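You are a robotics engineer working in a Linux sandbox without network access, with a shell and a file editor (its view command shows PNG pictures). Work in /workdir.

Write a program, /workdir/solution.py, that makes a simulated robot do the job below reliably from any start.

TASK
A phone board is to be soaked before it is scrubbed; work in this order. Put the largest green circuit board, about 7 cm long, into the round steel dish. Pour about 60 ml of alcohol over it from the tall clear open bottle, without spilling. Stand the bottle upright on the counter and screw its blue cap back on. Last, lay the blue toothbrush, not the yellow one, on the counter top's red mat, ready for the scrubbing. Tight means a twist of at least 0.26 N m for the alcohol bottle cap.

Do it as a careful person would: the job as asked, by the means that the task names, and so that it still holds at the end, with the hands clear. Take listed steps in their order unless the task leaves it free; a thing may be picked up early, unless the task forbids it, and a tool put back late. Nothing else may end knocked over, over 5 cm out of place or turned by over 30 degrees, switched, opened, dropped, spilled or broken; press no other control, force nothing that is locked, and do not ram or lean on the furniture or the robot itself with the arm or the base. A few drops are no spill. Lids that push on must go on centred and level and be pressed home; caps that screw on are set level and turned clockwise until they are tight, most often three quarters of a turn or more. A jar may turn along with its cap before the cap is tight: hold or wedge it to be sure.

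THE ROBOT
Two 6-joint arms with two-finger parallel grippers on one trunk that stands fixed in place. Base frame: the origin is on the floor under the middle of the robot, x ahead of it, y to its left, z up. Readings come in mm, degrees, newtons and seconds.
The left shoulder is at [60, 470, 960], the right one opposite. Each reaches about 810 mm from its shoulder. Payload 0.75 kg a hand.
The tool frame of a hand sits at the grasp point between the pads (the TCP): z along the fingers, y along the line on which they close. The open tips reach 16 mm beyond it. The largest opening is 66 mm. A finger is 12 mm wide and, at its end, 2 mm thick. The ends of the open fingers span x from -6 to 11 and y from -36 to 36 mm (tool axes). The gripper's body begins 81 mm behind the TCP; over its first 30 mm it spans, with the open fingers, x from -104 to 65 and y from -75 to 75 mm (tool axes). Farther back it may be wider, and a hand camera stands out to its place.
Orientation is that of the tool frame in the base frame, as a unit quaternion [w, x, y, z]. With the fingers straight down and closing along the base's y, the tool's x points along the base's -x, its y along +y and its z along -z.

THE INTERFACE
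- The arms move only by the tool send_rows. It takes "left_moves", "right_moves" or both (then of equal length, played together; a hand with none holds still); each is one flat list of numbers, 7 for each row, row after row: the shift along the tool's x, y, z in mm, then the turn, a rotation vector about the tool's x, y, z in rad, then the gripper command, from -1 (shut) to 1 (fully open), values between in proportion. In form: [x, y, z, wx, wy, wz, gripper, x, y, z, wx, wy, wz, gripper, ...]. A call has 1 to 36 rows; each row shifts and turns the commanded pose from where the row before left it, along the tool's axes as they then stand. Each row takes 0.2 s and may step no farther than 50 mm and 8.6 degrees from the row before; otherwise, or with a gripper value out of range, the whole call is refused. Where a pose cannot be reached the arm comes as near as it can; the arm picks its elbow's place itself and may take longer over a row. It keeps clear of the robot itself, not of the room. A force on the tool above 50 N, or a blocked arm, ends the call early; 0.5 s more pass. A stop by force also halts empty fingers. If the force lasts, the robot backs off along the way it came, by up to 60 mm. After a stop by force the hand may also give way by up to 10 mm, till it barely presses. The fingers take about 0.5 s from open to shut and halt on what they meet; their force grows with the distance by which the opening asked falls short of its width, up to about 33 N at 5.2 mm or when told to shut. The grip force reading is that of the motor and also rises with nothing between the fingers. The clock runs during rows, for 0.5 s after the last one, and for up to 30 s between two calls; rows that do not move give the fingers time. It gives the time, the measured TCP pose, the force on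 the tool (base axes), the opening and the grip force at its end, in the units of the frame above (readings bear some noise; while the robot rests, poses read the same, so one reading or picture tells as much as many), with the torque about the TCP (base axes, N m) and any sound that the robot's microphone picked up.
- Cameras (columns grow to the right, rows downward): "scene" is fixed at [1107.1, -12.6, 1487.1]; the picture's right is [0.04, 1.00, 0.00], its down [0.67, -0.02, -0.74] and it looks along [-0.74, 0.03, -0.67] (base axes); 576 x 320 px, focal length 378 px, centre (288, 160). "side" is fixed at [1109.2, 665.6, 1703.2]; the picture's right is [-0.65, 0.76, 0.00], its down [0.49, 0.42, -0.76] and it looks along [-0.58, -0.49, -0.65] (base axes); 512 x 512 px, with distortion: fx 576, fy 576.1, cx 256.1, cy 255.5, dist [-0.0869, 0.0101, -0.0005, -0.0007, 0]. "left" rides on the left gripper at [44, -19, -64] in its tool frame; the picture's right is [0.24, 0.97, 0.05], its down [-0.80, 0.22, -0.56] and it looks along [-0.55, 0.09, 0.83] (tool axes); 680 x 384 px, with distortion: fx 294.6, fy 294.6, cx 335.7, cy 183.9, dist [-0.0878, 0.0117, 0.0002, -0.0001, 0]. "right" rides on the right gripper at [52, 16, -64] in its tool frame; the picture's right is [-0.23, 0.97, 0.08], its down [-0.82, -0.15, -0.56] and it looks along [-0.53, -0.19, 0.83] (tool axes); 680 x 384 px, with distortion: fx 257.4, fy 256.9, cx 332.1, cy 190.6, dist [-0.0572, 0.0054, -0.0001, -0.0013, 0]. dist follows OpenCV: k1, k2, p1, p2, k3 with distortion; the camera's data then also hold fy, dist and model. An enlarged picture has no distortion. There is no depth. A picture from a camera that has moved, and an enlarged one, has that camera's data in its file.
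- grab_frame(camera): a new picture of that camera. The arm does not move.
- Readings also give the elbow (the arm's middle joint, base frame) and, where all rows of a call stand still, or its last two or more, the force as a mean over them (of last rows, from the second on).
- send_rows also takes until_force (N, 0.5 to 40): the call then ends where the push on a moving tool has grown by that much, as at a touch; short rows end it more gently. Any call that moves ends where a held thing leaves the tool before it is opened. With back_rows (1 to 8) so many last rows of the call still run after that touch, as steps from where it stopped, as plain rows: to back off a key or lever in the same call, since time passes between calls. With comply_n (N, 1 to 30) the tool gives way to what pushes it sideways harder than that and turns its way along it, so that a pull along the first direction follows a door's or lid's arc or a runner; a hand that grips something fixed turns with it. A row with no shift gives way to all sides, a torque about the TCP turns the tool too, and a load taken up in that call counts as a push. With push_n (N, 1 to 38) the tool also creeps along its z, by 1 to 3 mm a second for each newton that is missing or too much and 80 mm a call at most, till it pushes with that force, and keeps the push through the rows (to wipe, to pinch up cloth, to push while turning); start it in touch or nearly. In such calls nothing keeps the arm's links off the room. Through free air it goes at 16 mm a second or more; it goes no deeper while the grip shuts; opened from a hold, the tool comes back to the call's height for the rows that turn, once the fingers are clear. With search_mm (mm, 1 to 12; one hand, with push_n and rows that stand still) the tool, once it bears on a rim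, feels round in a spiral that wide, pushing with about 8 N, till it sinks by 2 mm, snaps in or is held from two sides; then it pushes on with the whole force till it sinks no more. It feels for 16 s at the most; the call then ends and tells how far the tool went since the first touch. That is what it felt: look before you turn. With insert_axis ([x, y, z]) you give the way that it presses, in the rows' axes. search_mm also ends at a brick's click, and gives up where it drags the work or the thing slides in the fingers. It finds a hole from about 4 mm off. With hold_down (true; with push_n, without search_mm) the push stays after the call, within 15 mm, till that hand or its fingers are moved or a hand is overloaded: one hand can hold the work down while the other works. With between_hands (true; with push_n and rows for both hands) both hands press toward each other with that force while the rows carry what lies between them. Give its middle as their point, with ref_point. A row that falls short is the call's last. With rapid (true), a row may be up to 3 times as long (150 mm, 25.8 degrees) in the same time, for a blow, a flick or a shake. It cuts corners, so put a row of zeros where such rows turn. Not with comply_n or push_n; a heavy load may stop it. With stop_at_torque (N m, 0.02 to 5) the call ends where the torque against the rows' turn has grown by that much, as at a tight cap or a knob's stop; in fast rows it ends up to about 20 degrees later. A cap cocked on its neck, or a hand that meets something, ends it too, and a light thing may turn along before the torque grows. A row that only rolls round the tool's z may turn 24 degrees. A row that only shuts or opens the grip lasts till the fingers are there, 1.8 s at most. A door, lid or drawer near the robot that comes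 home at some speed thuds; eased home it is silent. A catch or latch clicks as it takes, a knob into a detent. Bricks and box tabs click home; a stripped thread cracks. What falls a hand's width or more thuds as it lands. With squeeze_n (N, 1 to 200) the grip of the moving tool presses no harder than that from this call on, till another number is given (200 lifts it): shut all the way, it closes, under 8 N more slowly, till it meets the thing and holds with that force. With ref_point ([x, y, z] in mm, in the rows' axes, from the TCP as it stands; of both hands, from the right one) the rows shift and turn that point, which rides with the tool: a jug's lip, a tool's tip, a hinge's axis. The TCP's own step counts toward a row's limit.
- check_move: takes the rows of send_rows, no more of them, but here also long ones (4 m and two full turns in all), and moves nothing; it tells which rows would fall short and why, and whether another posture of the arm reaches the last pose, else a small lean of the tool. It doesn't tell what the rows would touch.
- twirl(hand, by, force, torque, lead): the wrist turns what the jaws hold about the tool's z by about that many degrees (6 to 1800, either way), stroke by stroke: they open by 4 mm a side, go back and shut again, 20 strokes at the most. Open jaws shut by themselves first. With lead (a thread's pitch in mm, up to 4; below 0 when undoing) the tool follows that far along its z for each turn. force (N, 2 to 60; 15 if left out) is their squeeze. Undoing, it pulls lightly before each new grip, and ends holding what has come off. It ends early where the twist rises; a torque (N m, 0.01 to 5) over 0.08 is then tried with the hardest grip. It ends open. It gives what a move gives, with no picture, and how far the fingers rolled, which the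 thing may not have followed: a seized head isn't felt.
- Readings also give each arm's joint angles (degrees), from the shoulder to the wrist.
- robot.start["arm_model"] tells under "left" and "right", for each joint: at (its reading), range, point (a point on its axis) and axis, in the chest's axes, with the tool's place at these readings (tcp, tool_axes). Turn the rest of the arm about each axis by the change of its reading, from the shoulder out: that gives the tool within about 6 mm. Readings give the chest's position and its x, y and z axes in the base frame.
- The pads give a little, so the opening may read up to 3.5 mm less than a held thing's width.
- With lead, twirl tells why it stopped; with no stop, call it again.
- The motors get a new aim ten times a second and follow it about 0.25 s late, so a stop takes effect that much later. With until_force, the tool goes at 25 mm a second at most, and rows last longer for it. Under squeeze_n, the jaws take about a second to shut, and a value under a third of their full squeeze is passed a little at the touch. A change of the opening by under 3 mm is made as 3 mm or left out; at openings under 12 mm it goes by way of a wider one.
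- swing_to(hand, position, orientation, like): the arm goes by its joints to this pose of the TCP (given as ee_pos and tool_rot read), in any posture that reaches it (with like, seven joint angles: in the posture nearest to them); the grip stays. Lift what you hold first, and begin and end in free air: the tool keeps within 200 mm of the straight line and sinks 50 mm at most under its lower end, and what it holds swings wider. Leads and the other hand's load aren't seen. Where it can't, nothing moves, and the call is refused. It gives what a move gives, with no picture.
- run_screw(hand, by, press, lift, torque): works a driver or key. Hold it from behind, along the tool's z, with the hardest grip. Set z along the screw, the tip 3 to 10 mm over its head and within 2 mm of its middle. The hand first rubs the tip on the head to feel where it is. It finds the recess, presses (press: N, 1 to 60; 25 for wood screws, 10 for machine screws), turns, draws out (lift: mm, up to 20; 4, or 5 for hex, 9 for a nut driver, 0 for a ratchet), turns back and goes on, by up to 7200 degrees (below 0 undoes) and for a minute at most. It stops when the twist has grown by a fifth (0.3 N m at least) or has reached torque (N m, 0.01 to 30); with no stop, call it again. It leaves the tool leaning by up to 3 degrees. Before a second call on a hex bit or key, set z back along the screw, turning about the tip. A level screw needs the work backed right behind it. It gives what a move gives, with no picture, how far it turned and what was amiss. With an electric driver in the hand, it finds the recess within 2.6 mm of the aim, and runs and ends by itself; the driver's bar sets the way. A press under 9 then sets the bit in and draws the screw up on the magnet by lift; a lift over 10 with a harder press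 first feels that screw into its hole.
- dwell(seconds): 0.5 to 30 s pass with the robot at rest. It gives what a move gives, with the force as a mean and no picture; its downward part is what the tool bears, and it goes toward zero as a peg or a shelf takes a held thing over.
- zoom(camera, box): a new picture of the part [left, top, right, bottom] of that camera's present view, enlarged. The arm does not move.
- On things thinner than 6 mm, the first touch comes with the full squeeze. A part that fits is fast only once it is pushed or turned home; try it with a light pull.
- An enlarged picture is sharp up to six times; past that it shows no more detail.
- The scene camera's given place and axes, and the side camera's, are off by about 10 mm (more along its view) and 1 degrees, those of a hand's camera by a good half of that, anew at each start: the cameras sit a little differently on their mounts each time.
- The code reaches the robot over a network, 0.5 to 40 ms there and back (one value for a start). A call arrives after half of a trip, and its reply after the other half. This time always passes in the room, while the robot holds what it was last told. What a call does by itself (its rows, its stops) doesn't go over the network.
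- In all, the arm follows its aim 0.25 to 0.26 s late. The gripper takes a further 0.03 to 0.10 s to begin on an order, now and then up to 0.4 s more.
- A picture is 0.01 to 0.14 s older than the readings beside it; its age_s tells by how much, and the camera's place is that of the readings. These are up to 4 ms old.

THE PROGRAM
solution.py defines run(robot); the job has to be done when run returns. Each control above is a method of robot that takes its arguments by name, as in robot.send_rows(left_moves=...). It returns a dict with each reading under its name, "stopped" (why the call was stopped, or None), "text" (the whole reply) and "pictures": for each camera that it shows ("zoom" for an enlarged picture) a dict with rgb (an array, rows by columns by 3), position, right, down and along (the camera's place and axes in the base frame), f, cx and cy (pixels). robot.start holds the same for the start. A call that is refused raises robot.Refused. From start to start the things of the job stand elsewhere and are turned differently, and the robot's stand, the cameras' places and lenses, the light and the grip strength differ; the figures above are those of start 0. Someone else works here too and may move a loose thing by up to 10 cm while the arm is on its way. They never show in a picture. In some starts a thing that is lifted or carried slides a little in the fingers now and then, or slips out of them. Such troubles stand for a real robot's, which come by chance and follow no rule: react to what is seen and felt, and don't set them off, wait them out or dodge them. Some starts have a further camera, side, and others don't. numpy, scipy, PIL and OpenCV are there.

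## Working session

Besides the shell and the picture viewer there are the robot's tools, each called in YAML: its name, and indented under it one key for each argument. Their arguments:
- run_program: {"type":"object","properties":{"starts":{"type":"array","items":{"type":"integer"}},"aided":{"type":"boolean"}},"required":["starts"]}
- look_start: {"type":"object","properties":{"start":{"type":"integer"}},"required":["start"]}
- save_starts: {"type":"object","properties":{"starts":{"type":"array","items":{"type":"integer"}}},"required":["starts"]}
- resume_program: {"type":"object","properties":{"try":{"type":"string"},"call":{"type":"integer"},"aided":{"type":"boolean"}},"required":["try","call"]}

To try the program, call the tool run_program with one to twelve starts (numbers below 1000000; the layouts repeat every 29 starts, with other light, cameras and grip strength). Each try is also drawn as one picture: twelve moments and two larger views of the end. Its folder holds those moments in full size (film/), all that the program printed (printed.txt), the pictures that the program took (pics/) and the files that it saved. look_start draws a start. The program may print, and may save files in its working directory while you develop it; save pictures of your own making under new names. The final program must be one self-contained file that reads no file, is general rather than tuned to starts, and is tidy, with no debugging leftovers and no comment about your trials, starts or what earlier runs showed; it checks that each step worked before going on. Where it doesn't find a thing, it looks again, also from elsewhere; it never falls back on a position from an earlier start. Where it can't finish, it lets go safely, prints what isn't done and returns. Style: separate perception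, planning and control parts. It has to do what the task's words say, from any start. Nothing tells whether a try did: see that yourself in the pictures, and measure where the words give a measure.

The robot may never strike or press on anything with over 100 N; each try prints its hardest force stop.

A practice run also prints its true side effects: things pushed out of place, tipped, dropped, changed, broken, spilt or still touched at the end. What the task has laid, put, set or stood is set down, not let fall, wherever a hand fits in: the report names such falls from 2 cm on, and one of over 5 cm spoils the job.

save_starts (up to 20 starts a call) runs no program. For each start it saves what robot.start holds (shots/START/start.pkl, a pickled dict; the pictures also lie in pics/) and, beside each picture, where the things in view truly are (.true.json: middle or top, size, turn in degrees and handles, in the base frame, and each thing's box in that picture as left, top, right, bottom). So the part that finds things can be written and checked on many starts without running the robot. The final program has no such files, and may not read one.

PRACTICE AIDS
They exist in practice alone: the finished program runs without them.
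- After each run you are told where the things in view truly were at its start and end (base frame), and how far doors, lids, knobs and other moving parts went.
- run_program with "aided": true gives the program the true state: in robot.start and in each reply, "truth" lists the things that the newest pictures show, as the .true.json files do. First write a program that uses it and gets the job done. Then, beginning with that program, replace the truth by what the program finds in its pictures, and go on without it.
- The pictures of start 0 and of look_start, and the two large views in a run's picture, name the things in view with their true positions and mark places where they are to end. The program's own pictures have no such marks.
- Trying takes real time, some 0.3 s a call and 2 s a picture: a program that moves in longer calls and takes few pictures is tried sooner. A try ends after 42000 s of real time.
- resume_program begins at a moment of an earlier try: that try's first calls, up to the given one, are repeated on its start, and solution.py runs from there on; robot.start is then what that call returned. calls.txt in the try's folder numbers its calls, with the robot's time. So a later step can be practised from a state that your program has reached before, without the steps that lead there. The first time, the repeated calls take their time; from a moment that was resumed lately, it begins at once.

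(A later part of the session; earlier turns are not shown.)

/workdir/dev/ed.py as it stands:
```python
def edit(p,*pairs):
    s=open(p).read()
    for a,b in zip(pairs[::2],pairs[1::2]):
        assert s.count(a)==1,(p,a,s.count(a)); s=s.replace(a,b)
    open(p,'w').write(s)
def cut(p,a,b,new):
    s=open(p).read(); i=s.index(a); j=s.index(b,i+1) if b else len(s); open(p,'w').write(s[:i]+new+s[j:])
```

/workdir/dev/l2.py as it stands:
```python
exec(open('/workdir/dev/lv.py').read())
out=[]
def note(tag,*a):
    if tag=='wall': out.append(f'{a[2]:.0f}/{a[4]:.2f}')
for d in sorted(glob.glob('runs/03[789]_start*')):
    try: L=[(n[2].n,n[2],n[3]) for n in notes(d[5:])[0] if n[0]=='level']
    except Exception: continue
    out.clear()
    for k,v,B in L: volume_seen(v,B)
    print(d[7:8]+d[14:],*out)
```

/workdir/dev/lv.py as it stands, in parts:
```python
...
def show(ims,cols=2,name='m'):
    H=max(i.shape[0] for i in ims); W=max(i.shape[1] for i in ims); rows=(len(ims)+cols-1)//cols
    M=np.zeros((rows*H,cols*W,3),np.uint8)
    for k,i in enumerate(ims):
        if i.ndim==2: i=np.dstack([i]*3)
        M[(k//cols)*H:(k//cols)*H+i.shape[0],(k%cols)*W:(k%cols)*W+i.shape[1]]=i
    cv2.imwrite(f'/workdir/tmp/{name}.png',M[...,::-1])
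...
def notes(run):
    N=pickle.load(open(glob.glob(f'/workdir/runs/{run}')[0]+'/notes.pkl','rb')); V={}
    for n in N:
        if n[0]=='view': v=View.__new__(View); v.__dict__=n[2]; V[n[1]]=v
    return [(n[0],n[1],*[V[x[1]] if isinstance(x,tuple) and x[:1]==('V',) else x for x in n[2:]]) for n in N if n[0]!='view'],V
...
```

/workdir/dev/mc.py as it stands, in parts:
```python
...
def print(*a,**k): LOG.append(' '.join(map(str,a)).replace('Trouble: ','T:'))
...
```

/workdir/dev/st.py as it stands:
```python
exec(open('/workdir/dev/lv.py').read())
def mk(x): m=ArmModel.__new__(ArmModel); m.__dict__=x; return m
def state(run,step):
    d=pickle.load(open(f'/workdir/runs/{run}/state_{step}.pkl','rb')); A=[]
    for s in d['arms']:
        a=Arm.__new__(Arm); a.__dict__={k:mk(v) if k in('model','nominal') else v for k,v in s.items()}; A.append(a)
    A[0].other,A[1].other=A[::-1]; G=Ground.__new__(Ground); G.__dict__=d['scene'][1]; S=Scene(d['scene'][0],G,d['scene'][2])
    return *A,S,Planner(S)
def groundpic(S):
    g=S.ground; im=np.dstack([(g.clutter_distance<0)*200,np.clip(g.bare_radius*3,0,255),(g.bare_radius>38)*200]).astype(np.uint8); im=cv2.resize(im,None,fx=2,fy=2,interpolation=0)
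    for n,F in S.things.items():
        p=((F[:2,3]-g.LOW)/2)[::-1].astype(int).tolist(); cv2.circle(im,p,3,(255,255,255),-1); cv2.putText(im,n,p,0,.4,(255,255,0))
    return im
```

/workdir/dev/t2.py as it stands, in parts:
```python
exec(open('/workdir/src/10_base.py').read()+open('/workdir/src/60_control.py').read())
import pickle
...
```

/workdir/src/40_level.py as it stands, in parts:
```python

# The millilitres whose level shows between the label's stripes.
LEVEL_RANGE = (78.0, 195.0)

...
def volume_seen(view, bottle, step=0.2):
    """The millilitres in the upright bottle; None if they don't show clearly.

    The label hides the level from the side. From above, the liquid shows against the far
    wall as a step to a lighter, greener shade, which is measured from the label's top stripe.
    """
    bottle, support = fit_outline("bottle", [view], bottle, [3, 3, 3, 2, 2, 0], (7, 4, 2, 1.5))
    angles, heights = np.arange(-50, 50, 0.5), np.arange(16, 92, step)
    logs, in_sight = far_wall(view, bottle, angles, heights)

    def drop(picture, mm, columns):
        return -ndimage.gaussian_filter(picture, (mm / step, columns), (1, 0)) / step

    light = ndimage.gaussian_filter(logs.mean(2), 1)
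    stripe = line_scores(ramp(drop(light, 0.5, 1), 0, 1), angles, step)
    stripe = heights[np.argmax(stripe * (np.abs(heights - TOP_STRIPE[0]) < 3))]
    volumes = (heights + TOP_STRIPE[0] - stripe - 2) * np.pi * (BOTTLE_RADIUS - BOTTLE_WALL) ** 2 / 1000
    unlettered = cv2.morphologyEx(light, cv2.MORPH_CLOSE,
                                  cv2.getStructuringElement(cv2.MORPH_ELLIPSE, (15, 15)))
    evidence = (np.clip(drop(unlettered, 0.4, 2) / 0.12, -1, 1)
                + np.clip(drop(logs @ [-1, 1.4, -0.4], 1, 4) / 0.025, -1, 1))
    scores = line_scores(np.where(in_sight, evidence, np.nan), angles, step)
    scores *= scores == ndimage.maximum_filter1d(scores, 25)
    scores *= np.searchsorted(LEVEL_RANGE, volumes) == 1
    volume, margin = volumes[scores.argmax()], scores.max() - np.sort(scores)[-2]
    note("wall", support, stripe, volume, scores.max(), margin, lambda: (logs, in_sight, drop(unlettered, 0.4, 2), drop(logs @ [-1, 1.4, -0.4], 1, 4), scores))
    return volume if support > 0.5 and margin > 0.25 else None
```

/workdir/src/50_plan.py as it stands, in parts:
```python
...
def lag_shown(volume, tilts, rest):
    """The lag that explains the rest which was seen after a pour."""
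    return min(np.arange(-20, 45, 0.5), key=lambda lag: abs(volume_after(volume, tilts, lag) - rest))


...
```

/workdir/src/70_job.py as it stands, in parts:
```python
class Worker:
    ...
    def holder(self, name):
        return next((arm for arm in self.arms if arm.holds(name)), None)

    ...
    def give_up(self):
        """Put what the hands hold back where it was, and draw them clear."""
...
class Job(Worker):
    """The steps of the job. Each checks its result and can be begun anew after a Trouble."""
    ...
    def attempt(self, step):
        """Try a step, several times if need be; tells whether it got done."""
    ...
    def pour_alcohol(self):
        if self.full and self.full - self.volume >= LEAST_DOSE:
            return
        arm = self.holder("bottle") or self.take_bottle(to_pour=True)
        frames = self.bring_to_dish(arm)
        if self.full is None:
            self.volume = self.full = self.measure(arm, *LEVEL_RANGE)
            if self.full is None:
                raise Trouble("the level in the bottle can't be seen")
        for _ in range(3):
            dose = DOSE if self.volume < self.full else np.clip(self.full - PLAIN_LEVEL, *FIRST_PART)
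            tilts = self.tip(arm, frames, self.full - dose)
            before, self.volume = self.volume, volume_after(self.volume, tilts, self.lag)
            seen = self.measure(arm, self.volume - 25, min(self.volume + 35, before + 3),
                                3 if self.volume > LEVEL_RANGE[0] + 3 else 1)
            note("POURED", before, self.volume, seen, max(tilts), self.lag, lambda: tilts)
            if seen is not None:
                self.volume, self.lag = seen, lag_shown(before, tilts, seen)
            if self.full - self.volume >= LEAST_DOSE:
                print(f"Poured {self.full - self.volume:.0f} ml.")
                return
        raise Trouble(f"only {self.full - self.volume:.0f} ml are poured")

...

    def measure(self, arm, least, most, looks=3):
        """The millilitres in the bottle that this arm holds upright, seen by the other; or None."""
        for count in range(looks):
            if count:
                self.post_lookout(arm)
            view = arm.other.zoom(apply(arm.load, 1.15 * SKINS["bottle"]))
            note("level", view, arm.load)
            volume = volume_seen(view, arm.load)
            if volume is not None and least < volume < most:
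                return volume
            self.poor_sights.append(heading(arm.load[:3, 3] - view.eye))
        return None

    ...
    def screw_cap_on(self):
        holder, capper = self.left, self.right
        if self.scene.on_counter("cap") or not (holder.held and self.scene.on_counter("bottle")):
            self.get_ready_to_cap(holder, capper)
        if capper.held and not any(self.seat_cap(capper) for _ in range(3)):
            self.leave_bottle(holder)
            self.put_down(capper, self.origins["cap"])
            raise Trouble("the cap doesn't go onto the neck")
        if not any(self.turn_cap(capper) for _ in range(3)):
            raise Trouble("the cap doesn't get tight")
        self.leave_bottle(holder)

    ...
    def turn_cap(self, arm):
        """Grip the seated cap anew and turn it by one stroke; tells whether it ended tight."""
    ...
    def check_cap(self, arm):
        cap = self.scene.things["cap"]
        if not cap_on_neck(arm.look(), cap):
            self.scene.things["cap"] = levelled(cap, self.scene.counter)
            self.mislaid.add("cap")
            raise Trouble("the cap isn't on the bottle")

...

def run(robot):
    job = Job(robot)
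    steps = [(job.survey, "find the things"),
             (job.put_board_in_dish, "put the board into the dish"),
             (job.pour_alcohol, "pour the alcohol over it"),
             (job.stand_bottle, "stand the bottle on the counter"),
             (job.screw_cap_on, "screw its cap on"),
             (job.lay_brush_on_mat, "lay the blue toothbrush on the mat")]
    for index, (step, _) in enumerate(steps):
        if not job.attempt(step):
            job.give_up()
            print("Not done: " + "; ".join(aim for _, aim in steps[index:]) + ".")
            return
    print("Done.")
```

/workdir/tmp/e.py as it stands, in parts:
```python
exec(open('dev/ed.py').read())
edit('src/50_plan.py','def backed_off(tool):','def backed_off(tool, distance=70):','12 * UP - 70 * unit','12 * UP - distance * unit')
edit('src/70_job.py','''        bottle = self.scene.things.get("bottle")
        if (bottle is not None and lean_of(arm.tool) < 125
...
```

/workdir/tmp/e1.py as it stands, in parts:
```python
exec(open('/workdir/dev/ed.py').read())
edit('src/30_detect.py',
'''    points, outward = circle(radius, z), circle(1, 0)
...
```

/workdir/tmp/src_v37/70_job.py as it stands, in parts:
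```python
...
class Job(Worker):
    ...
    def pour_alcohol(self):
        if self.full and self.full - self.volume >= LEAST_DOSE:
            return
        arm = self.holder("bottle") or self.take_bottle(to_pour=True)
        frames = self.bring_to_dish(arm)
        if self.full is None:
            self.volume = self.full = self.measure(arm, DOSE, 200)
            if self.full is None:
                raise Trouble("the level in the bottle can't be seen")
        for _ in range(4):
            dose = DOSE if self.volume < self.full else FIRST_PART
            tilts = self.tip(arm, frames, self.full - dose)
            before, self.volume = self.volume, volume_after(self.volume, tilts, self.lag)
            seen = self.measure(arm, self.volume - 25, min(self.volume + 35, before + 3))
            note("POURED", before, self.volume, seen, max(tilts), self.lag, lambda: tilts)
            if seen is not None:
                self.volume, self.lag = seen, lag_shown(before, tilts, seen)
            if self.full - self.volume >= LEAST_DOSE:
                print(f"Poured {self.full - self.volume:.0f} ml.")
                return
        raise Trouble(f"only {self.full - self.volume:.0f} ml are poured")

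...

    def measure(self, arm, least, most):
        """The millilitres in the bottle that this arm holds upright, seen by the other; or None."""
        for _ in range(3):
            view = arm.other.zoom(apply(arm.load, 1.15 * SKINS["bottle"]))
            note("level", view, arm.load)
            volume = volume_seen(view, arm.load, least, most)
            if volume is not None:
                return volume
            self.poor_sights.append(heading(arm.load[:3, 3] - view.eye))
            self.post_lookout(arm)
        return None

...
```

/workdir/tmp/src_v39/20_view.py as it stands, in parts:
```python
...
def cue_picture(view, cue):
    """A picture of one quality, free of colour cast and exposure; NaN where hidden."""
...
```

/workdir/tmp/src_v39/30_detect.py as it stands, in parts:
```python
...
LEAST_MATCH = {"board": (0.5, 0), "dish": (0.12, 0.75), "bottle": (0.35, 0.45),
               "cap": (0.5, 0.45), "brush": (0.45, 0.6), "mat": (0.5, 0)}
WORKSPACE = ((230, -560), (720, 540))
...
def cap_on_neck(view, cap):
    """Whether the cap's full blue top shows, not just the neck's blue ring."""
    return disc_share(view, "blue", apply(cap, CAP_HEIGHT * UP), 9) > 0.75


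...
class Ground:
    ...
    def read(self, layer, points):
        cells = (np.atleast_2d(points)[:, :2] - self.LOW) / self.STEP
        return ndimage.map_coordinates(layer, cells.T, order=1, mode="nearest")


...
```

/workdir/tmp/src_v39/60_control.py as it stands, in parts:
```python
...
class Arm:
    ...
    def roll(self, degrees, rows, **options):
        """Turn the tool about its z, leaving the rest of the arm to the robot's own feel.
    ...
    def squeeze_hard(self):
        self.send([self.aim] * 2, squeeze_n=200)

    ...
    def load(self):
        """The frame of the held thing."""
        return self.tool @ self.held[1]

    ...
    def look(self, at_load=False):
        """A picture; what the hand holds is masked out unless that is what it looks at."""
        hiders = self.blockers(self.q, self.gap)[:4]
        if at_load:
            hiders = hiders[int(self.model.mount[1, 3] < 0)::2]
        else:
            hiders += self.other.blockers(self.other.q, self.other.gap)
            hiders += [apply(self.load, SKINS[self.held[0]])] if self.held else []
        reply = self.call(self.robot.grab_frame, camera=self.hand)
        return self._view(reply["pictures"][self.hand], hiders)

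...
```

View /workdir/tmp/m.png

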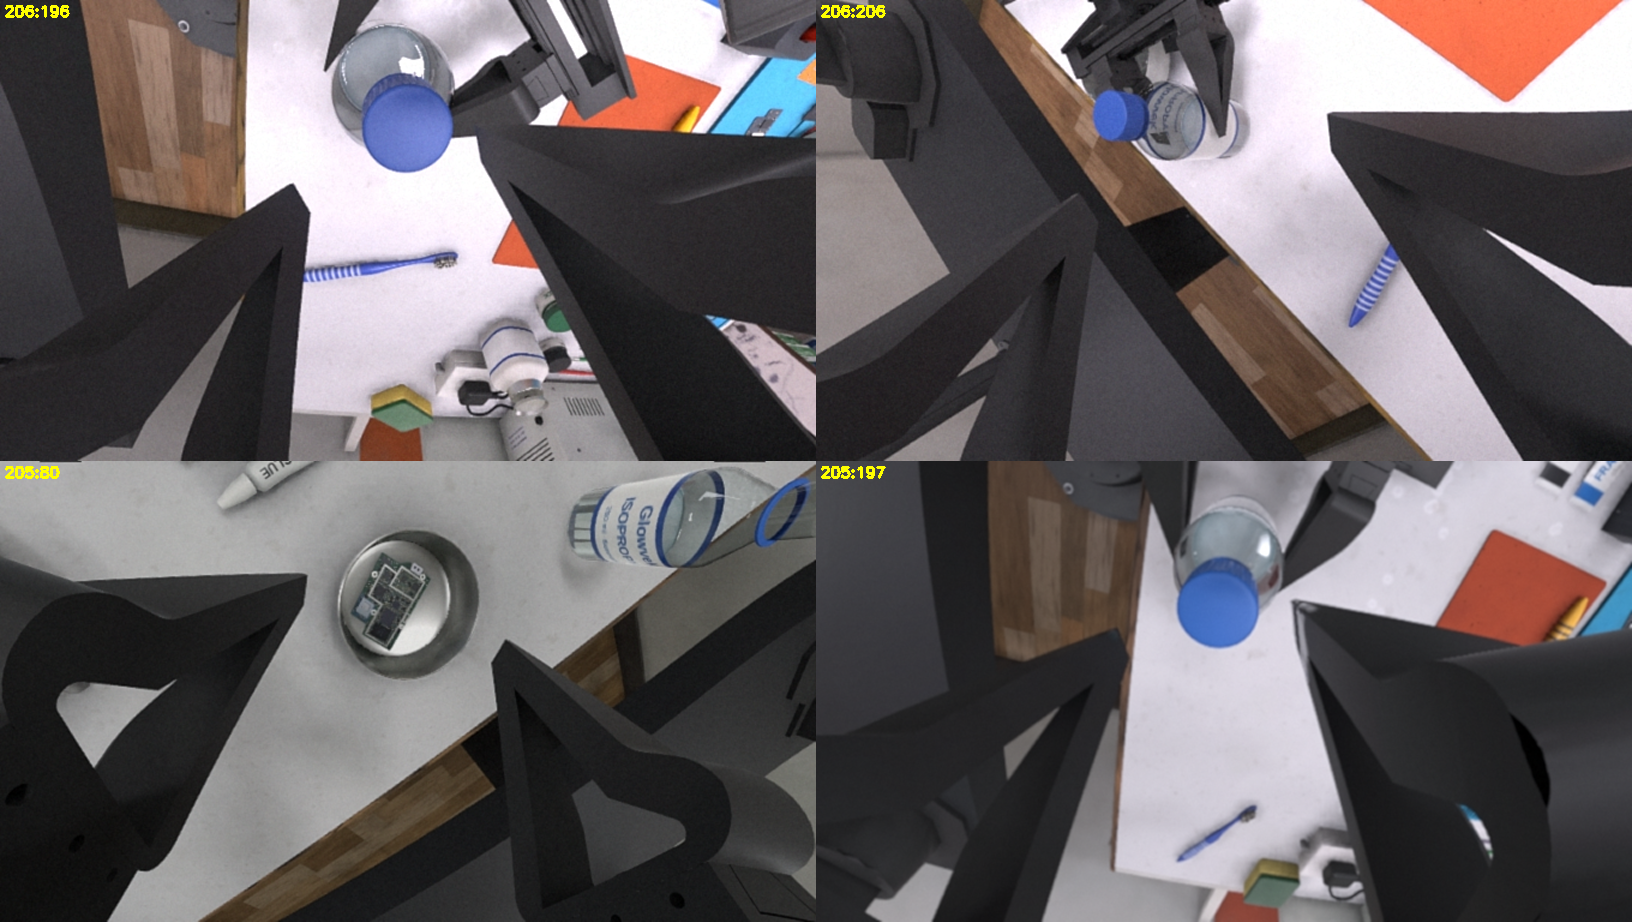

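```bash
cd /workdir && export OMP_NUM_THREADS=1 && cat > dev/k5.py <<'E'
exec(open('dev/st.py').read())
N,V=notes('040_start206'); v=V[196]
print(v.rgb[105,340],np.exp(v.white)-10,cue_picture(v,'blueness')[95:125:5,340],cue_picture(v,'blue')[95:125:5,340])
for d in sorted(glob.glob('runs/0[34][09]_start[12]??')):
    st,log=pickle.load(open(d+'/log.pkl','rb')); fr=[]; last=None; tw=[]; ff=[]
    for n,k,r in log:
        if isinstance(r,str) or 'right_joint angles' not in r: continue
        q=r['right_joint angles'][6]; z=Rotation.from_quat(np.roll(r['right_tool_rot'],-1)).as_matrix()[:,2]; t=-z@r['right_wrist_torque']
        if last is not None and abs(q-last)>3 and n=='send_rows' and 'stop_at_torque' not in k: fr.append(np.sign(q-last)*t)
        if n=='send_rows' and len(k.get('right_moves',[]))==14 and abs(k['right_moves'][5]-0.01745)<1e-4: tw.append((round(q,1),round(t,2))); ff=r['right_finger_force'],r['left_finger_force'],r['left_wrist_torque']
        last=q
    print(d[14:],np.percentile(fr,[10,50,90]),ff,tw[-4:])
E
python dev/k5.py
```

```text
[111 131 207] [225. 215. 229.] [nan nan nan nan nan nan] [nan nan nan nan nan nan]
124 [-0.06  0.01  0.09] (32.5, 24.5, [-0.05, 0.08, -0.41]) [(134.6, 0.11), (135.4, 0.23), (135.6, 0.45), (135.8, 0.57)]
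125 [-0.07 -0.02  0.08] (31.3, 21.4, [0.07, 0.07, -0.31]) [(120.0, 0.05), (120.4, 0.23), (120.5, 0.41), (121.3, 0.55)]
131 [-0.05  0.01  0.05] (32.3, 20.1, [0.1, 0.06, -0.2]) [(114.5, 0.03), (115.4, 0.14), (115.7, 0.34), (115.9, 0.59)]
138 [-0.09  0.02  0.07] (32.2, 21.1, [0.3, -0.08, -0.11]) [(110.3, 0.09), (110.8, 0.12), (111.1, 0.27), (111.3, 0.56)]
139 [-0.08  0.01  0.08] (30.6, 23.1, [0.35, 0.03, -0.15]) [(-149.2, 0.04), (-148.5, 0.21), (-148.4, 0.39), (-148.1, 0.56)]
140 [-0.02  0.03  0.08] (32.2, 20.5, [0.23, 0.01, -0.15]) [(116.1, 0.09), (116.7, 0.22), (116.9, 0.35), (117.1, 0.59)]
141 [-0.08  0.    0.07] (31.6, 20.4, [0.16, 0.02, -0.16]) [(111.1, 0.09), (111.8, 0.1), (112.1, 0.45), (112.4, 0.58)]
142 [-0.08  0.    0.09] (31.6, 23.4, [-0.05, 0.12, -0.53]) [(118.7, 0.06), (118.8, 0.2), (119.1, 0.47), (119.2, 0.58)]
143 [-0.07  0.01  0.09] (30.7, 21.4, [0.36, 0.1, -0.16]) [(121.2, 0.06), (122.0, 0.14), (122.2, 0.27), (122.4, 0.56)]
144 [-0.08  0.01  0.08] (30.7, 21.6, [0.12, 0.11, -0.39]) [(113.0, 0.09), (113.9, 0.16), (114.1, 0.36), (114.3, 0.58)]
200 [-0.07  0.02  0.07] (30.1, 23.4, [0.13, -0.11, -0.11]) [(132.8, 0.05), (133.4, 0.2), (133.8, 0.45), (134.0, 0.59)]
201 [-0.08  0.02  0.08] (32.3, 24.0, [0.18, -0.02, -0.43]) [(122.2, 0.14), (122.4, 0.31), (122.7, 0.44), (123.2, 0.67)]
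202 [-0.05  0.03  0.09] (31.5, 20.3, [0.32, 0.29, -0.34]) [(110.7, 0.06), (110.9, 0.23), (111.1, 0.44), (111.7, 0.63)]
203 [-0.08  0.01  0.07] (32.7, 24.7, [0.01, 0.05, -0.56]) [(125.8, 0.1), (126.6, 0.11), (126.8, 0.32), (127.2, 0.53)]
204 [-0.06  0.    0.08] (31.9, 21.4, [0.11, 0.19, -0.39]) [(110.8, 0.05), (111.0, 0.16), (111.3, 0.41), (111.5, 0.58)]
205 [-0.06 -0.    0.06] (31.8, 20.2, [0.06, 0.14, -0.3]) [(107.6, 0.07), (107.8, 0.17), (108.1, 0.4), (108.3, 0.6)]
206 [-0.07  0.02  0.11] (31.8, 21.9, [0.25, -0.15, -0.1]) [(102.7, 0.4), (103.6, 0.4), (104.3, 0.45), (105.3, 0.45)]
207 [-0.03  0.02  0.07] (32.1, 23.4, [0.26, 0.04, -0.2]) [(113.7, 0.09), (114.5, 0.1), (114.7, 0.3), (114.9, 0.6)]
208 [-0.06  0.    0.06] (32.0, 23.3, [0.39, 0.01, -0.14]) [(119.6, 0.06), (120.1, 0.26), (120.3, 0.4), (120.4, 0.62)]
209 [-0.07  0.01  0.06] (30.1, 20.5, [0.11, -0.06, -0.11]) [(116.9, 0.16), (117.7, 0.18), (118.0, 0.43), (118.1, 0.58)]
```

```bash
cd /workdir && export OMP_NUM_THREADS=1 && for n in cap brush bottle dish board mat; do echo $n $(grep -h "locate $n" runs/0[34][0-9]_start*/notes.txt | awk '{print $5"/"$6"/"$7}' | sort -t/ -k2 -n | uniq | head -14); done; cat > dev/l3.py <<'E'
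exec(open('/workdir/dev/lv.py').read())
ims=[]
def note(tag,*a):
    if tag!='wall': return
    logs,ins,fall,tint,sc=a[-1]()
    im=np.clip(np.exp(logs-np.median(logs[200:300],axis=(0,1)))*120,0,255); im[~ins]*=.4
    g=lambda x:np.dstack([np.clip(128+128*x,0,255)*ins]*3)
    parts=[im,g(fall/.2),g(tint/.04),np.zeros((len(sc),40,3))]
    for r,s in enumerate(sc): parts[-1][r,:int(max(s,0)*25)]=255
    im=np.hstack(parts).astype(np.uint8); im[sc.argmax(),90:110]=(255,0,0); im=im[:150][::-1].copy(); cv2.putText(im,f'{name} {a[2]:.1f} {a[4]:.2f}',(2,14),0,.45,(255,255,0)); ims.append(im)
for r in '037_start118 037_start120 037_start123 037_start128 038_start120 038_start132 038_start135 038_start136 038_start137 039_start143 040_start200 040_start209 039_start140'.split():
    N=notes(r)[0]; L=[n for n in N if n[0]=='level']; P=[n for n in N if n[0]=='POURED']
    for n in L[1 if '136' in r else 2:][:2]:
        name=f'{r[9:]} m{[p[3] for p in P if p[1]>=n[1]][0]:.0f}'; volume_seen(n[2],n[3])
show(ims,3)
E
python dev/l3.py
```

```text
cap 3/0.15/0.12 2/0.21/0.21 2/0.24/0.24 2/0.39/0.46 3/0.39/0.36 3/0.45/0.75 12/0.50/0.54 24/0.65/0.75 24/0.66/0.86 24/0.69/0.82 24/0.69/0.85 24/0.71/0.79 24/0.71/0.80 24/0.72/0.79
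brush 24/0.63/0.97 24/0.63/0.99 24/0.63/1.00 24/0.64/1.00 24/0.65/0.99 24/0.67/1.00 24/0.68/0.99 24/0.68/1.00 24/0.69/1.00 24/0.70/0.96 24/0.70/0.99 24/0.70/1.00 24/0.71/0.98 24/0.71/1.00
bottle 24/0.47/0.62 24/0.50/0.57 24/0.52/0.69 24/0.52/0.71 24/0.55/0.66 24/0.59/0.77 24/0.60/0.77 24/0.61/0.58 24/0.61/0.64 24/0.64/0.58 24/0.65/0.59 24/0.65/0.64 24/0.65/0.68 24/0.67/0.77
dish 2/0.15/0.95 3/0.16/0.95 2/0.19/0.90 3/0.19/0.91 6/0.20/0.60 6/0.21/0.66 24/0.36/0.97 24/0.37/0.95 24/0.37/0.96 24/0.37/0.98 24/0.38/0.93 24/0.38/0.96 24/0.39/0.95 24/0.39/0.96
board 24/0.59/1.00 24/0.60/1.00 24/0.62/1.00 24/0.64/1.00 24/0.66/1.00 2/0.67/1.00 24/0.67/1.00 24/0.70/1.00 24/0.72/1.00 24/0.73/1.00 24/0.74/1.00 24/0.75/1.00 24/0.76/1.00 24/0.77/1.00
mat 24/0.69/1.00 24/0.72/1.00 24/0.77/1.00 24/0.78/1.00 24/0.79/1.00 24/0.80/1.00 24/0.81/1.00 24/0.82/1.00 24/0.83/1.00 24/0.84/1.00 24/0.85/1.00 24/0.86/1.00 24/0.88/1.00 24/0.89/1.00
```

View /workdir/tmp/m.png

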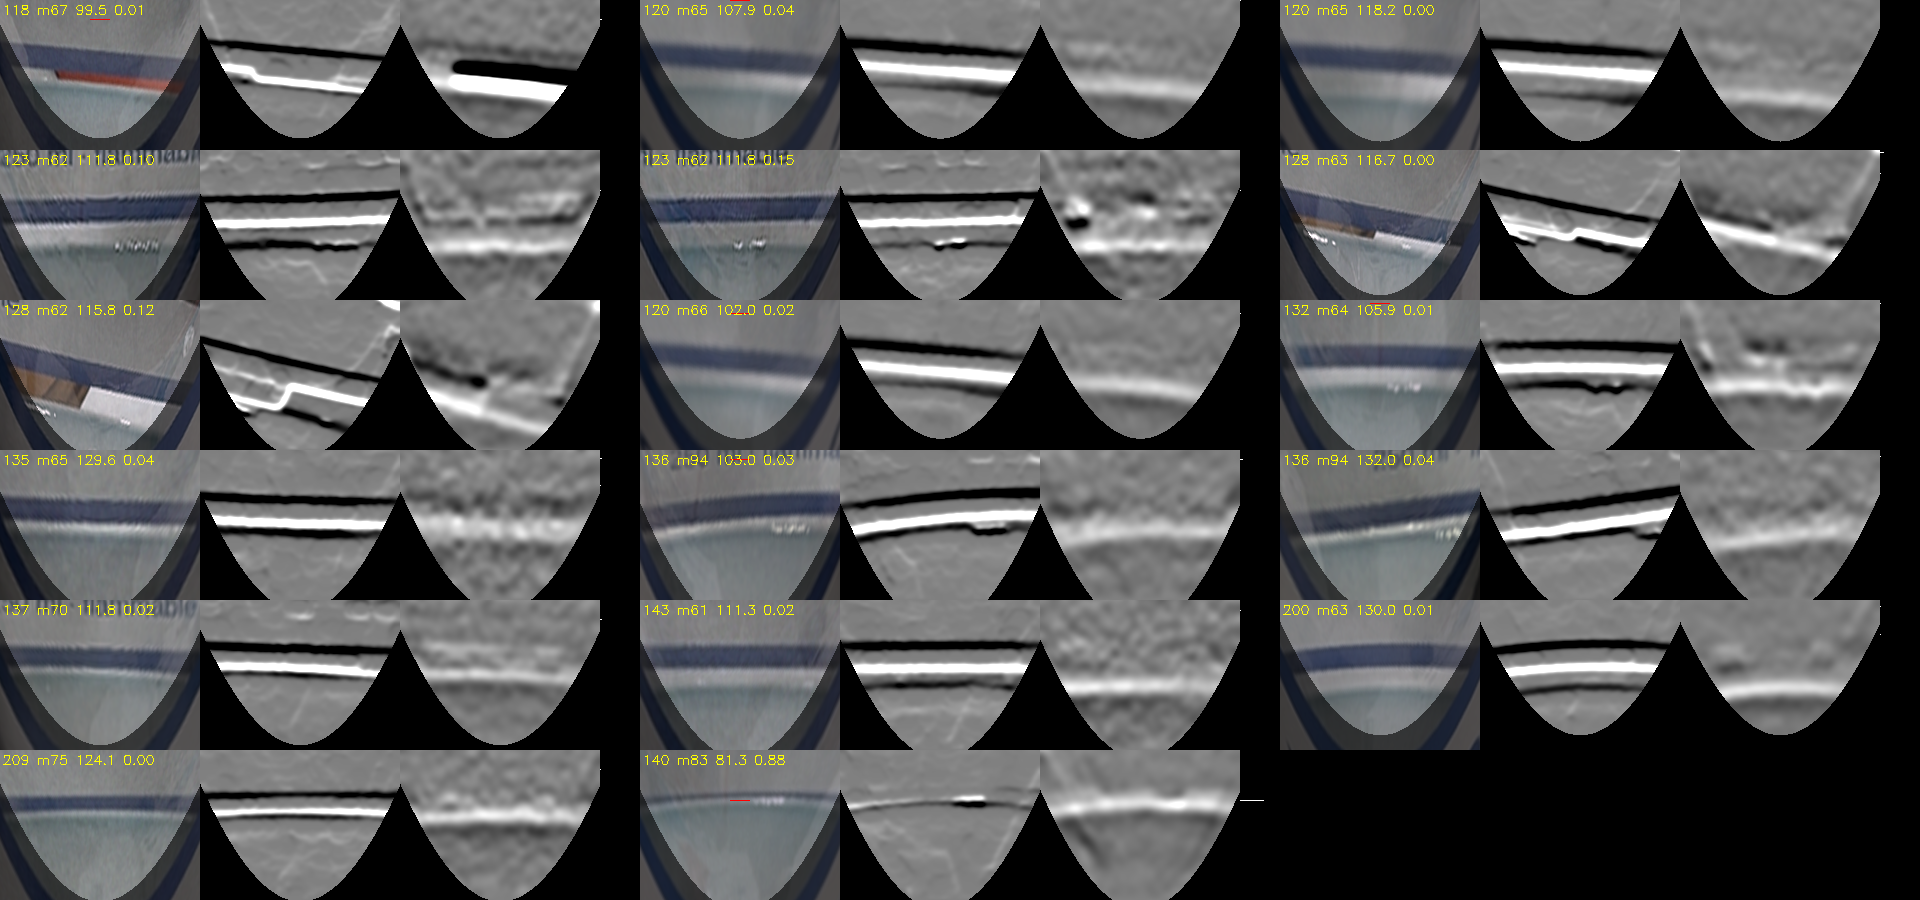

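```bash
cd /workdir && export OMP_NUM_THREADS=1 && python - <<'E'
exec(open('dev/ed.py').read())
edit('src/40_level.py','''# The millilitres whose level shows between the label's stripes.
LEVEL_RANGE = (78.0, 195.0)''','''# The millilitres whose level shows, and those that reach over the label's low stripe.
LEVEL_RANGE, OVER_STRIPE = (45.0, 195.0), 78.0''',
'''    evidence = (np.clip(drop(unlettered, 0.4, 2) / 0.12, -1, 1)
                + np.clip(drop(logs @ [-1, 1.4, -0.4], 1, 4) / 0.025, -1, 1))
''','''    lighter = np.clip(drop(unlettered, 0.4, 2) / 0.12, -1, 1)
    greener = np.clip(drop(logs @ [-1, 1.4, -0.4], 1, 4) / 0.025, -1, 1)
    evidence = greener + lighter * (volumes > OVER_STRIPE)[:, None]
''')
edit('dev/l2.py',"03[789]_start*","0[34][0789]_start[12]??")
E
python dev/l2.py > tmp/l2c.txt; cat tmp/l2c.txt
```

```text
7118 127/1.50 94/1.43 68/0.69
7119 145/1.35 105/1.22 83/0.92
7120 125/1.23 91/0.87 65/0.59 60/0.57 48/0.32 68/0.06 122/0.01
7121 172/1.12 120/1.04 113/1.05
7122 171/0.28 170/0.20 169/0.43 168/0.21 169/0.30 168/0.17 171/0.23 170/0.41 169/0.51 171/0.10 168/0.19 170/0.27 169/0.41 128/0.86 111/0.49
7123 123/1.24 83/0.34 61/0.46 62/0.43 61/0.52
7125
7127 165/1.00 122/1.19 102/1.15
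7128 122/0.96 80/0.45 65/0.52 55/0.16
7131 160/0.39 119/0.89 110/0.77 98/0.68
8120 126/1.26 97/1.02 66/0.67
8125
8130 136/0.84 139/0.17 134/0.20
8131 159/0.98 119/1.45 98/1.26
8132 124/1.14 92/0.63 64/0.60
8133 172/1.18 133/1.13 116/1.24
8134 149/1.52 110/1.54 93/1.37
8135 125/1.31 95/0.85 71/0.55
8136 134/1.17 68/0.60 67/0.49 111/0.04 136/0.10
8137 128/1.26 94/0.90 71/0.56
9124 168/1.28 132/1.43 111/1.34
9125 152/1.47 111/1.44 93/1.19
9131 158/0.98 120/1.45 99/1.24
9138 161/1.36 122/1.45 100/1.37
9139 149/1.20 110/1.15 89/0.78
9140 144/1.01 108/1.09 81/0.88
9141 165/1.42 121/1.63 104/1.61
9142 161/0.97 122/1.05 104/1.03
9143 122/1.23 87/0.84 66/0.65
9144 171/1.21 130/1.41 112/1.38
0200 125/1.15 99/0.97 63/0.68
0201 156/1.27 112/1.24 94/0.87
0202 156/0.84 113/1.17 95/1.07
0203 166/1.46 124/1.52 104/1.30
0204 172/1.19 157/1.40 114/1.20
0205 158/1.11 112/0.96 103/1.28
0206 144/1.46 108/1.54 84/1.21
0207 165/1.12 123/1.20 106/1.01
0208 166/1.34 129/1.49 103/1.45
0209 136/1.49 100/1.22 78/1.19
```

```bash
cd /workdir && export OMP_NUM_THREADS=1 && python - <<'E'
exec(open('dev/ed.py').read())
edit('src/40_level.py','(45.0, 195.0)','(52.0, 195.0)')
edit('src/30_detect.py','"cap": (0.5, 0.45)','"cap": (0.55, 0.6)')
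edit('src/60_control.py','''"""A picture; what the hand holds is masked out unless that is what it looks at."""''','''"""A picture with the hands and the load masked out, or one of what is at the fingers."""''')
edit('src/70_job.py','cap_on_neck(arm.look(), cap)','cap_on_neck(arm.look(at_load=True), cap)',
'''        for _ in range(3):
            dose =''','''        for _ in range(4):
            dose =''',
'''min(self.volume + 35, before + 3),
                                3 if self.volume > LEVEL_RANGE[0] + 3 else 1)''','''before + 3)''',
'self.measure(arm, self.volume - 25,','self.measure(arm, self.volume - 35,',
'''                self.volume, self.lag = seen, lag_shown(before, tilts, seen)
''','''                # Too little can be made up for and too much can't, so a rise counts by half.
                shown = lag_shown(before, tilts, seen)
                self.volume, self.lag = seen, min(shown, (shown + self.lag) / 2)
''','def measure(self, arm, least, most, looks=3):','def measure(self, arm, least, most):','for count in range(looks):','for count in range(3):',
'''        if not any(self.turn_cap(capper) for _ in range(3)):
            raise''','''        if not any(self.turn_cap(capper) for _ in range(2)):
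            holder.squeeze_hard()
            raise''')
cut('src/70_job.py','def run(robot):',None,'''def run(robot):
    job = Job(robot)
    steps = [(job.survey, "find the things"),
             (job.put_board_in_dish, "put the board into the dish"),
             (job.pour_alcohol, "pour the alcohol over it"),
             (job.stand_bottle, "stand the bottle on the counter"),
             (job.screw_cap_on, "screw its cap on"),
             (job.lay_brush_on_mat, "lay the blue toothbrush on the mat")]
    left_over = [aim for _, aim in steps]
    for step, aim in steps:
        if job.attempt(step):
            left_over.remove(aim)
            continue
        job.give_up()
        if step in (job.survey, job.put_board_in_dish) or any(arm.held for arm in job.arms):
            break
    print(f"Not done: {'; '.join(left_over)}." if left_over else "Done.")
''')
E
cat > dev/x2.py <<'E'
_tc=Job.turn_cap
def _t(self,arm):
    if _S==206: arm.other.squeeze_hard()
    return _tc(self,arm)
Job.turn_cap=_t
E
sh dev/build.sh dev/x2.py
```

```text
(no output)
```

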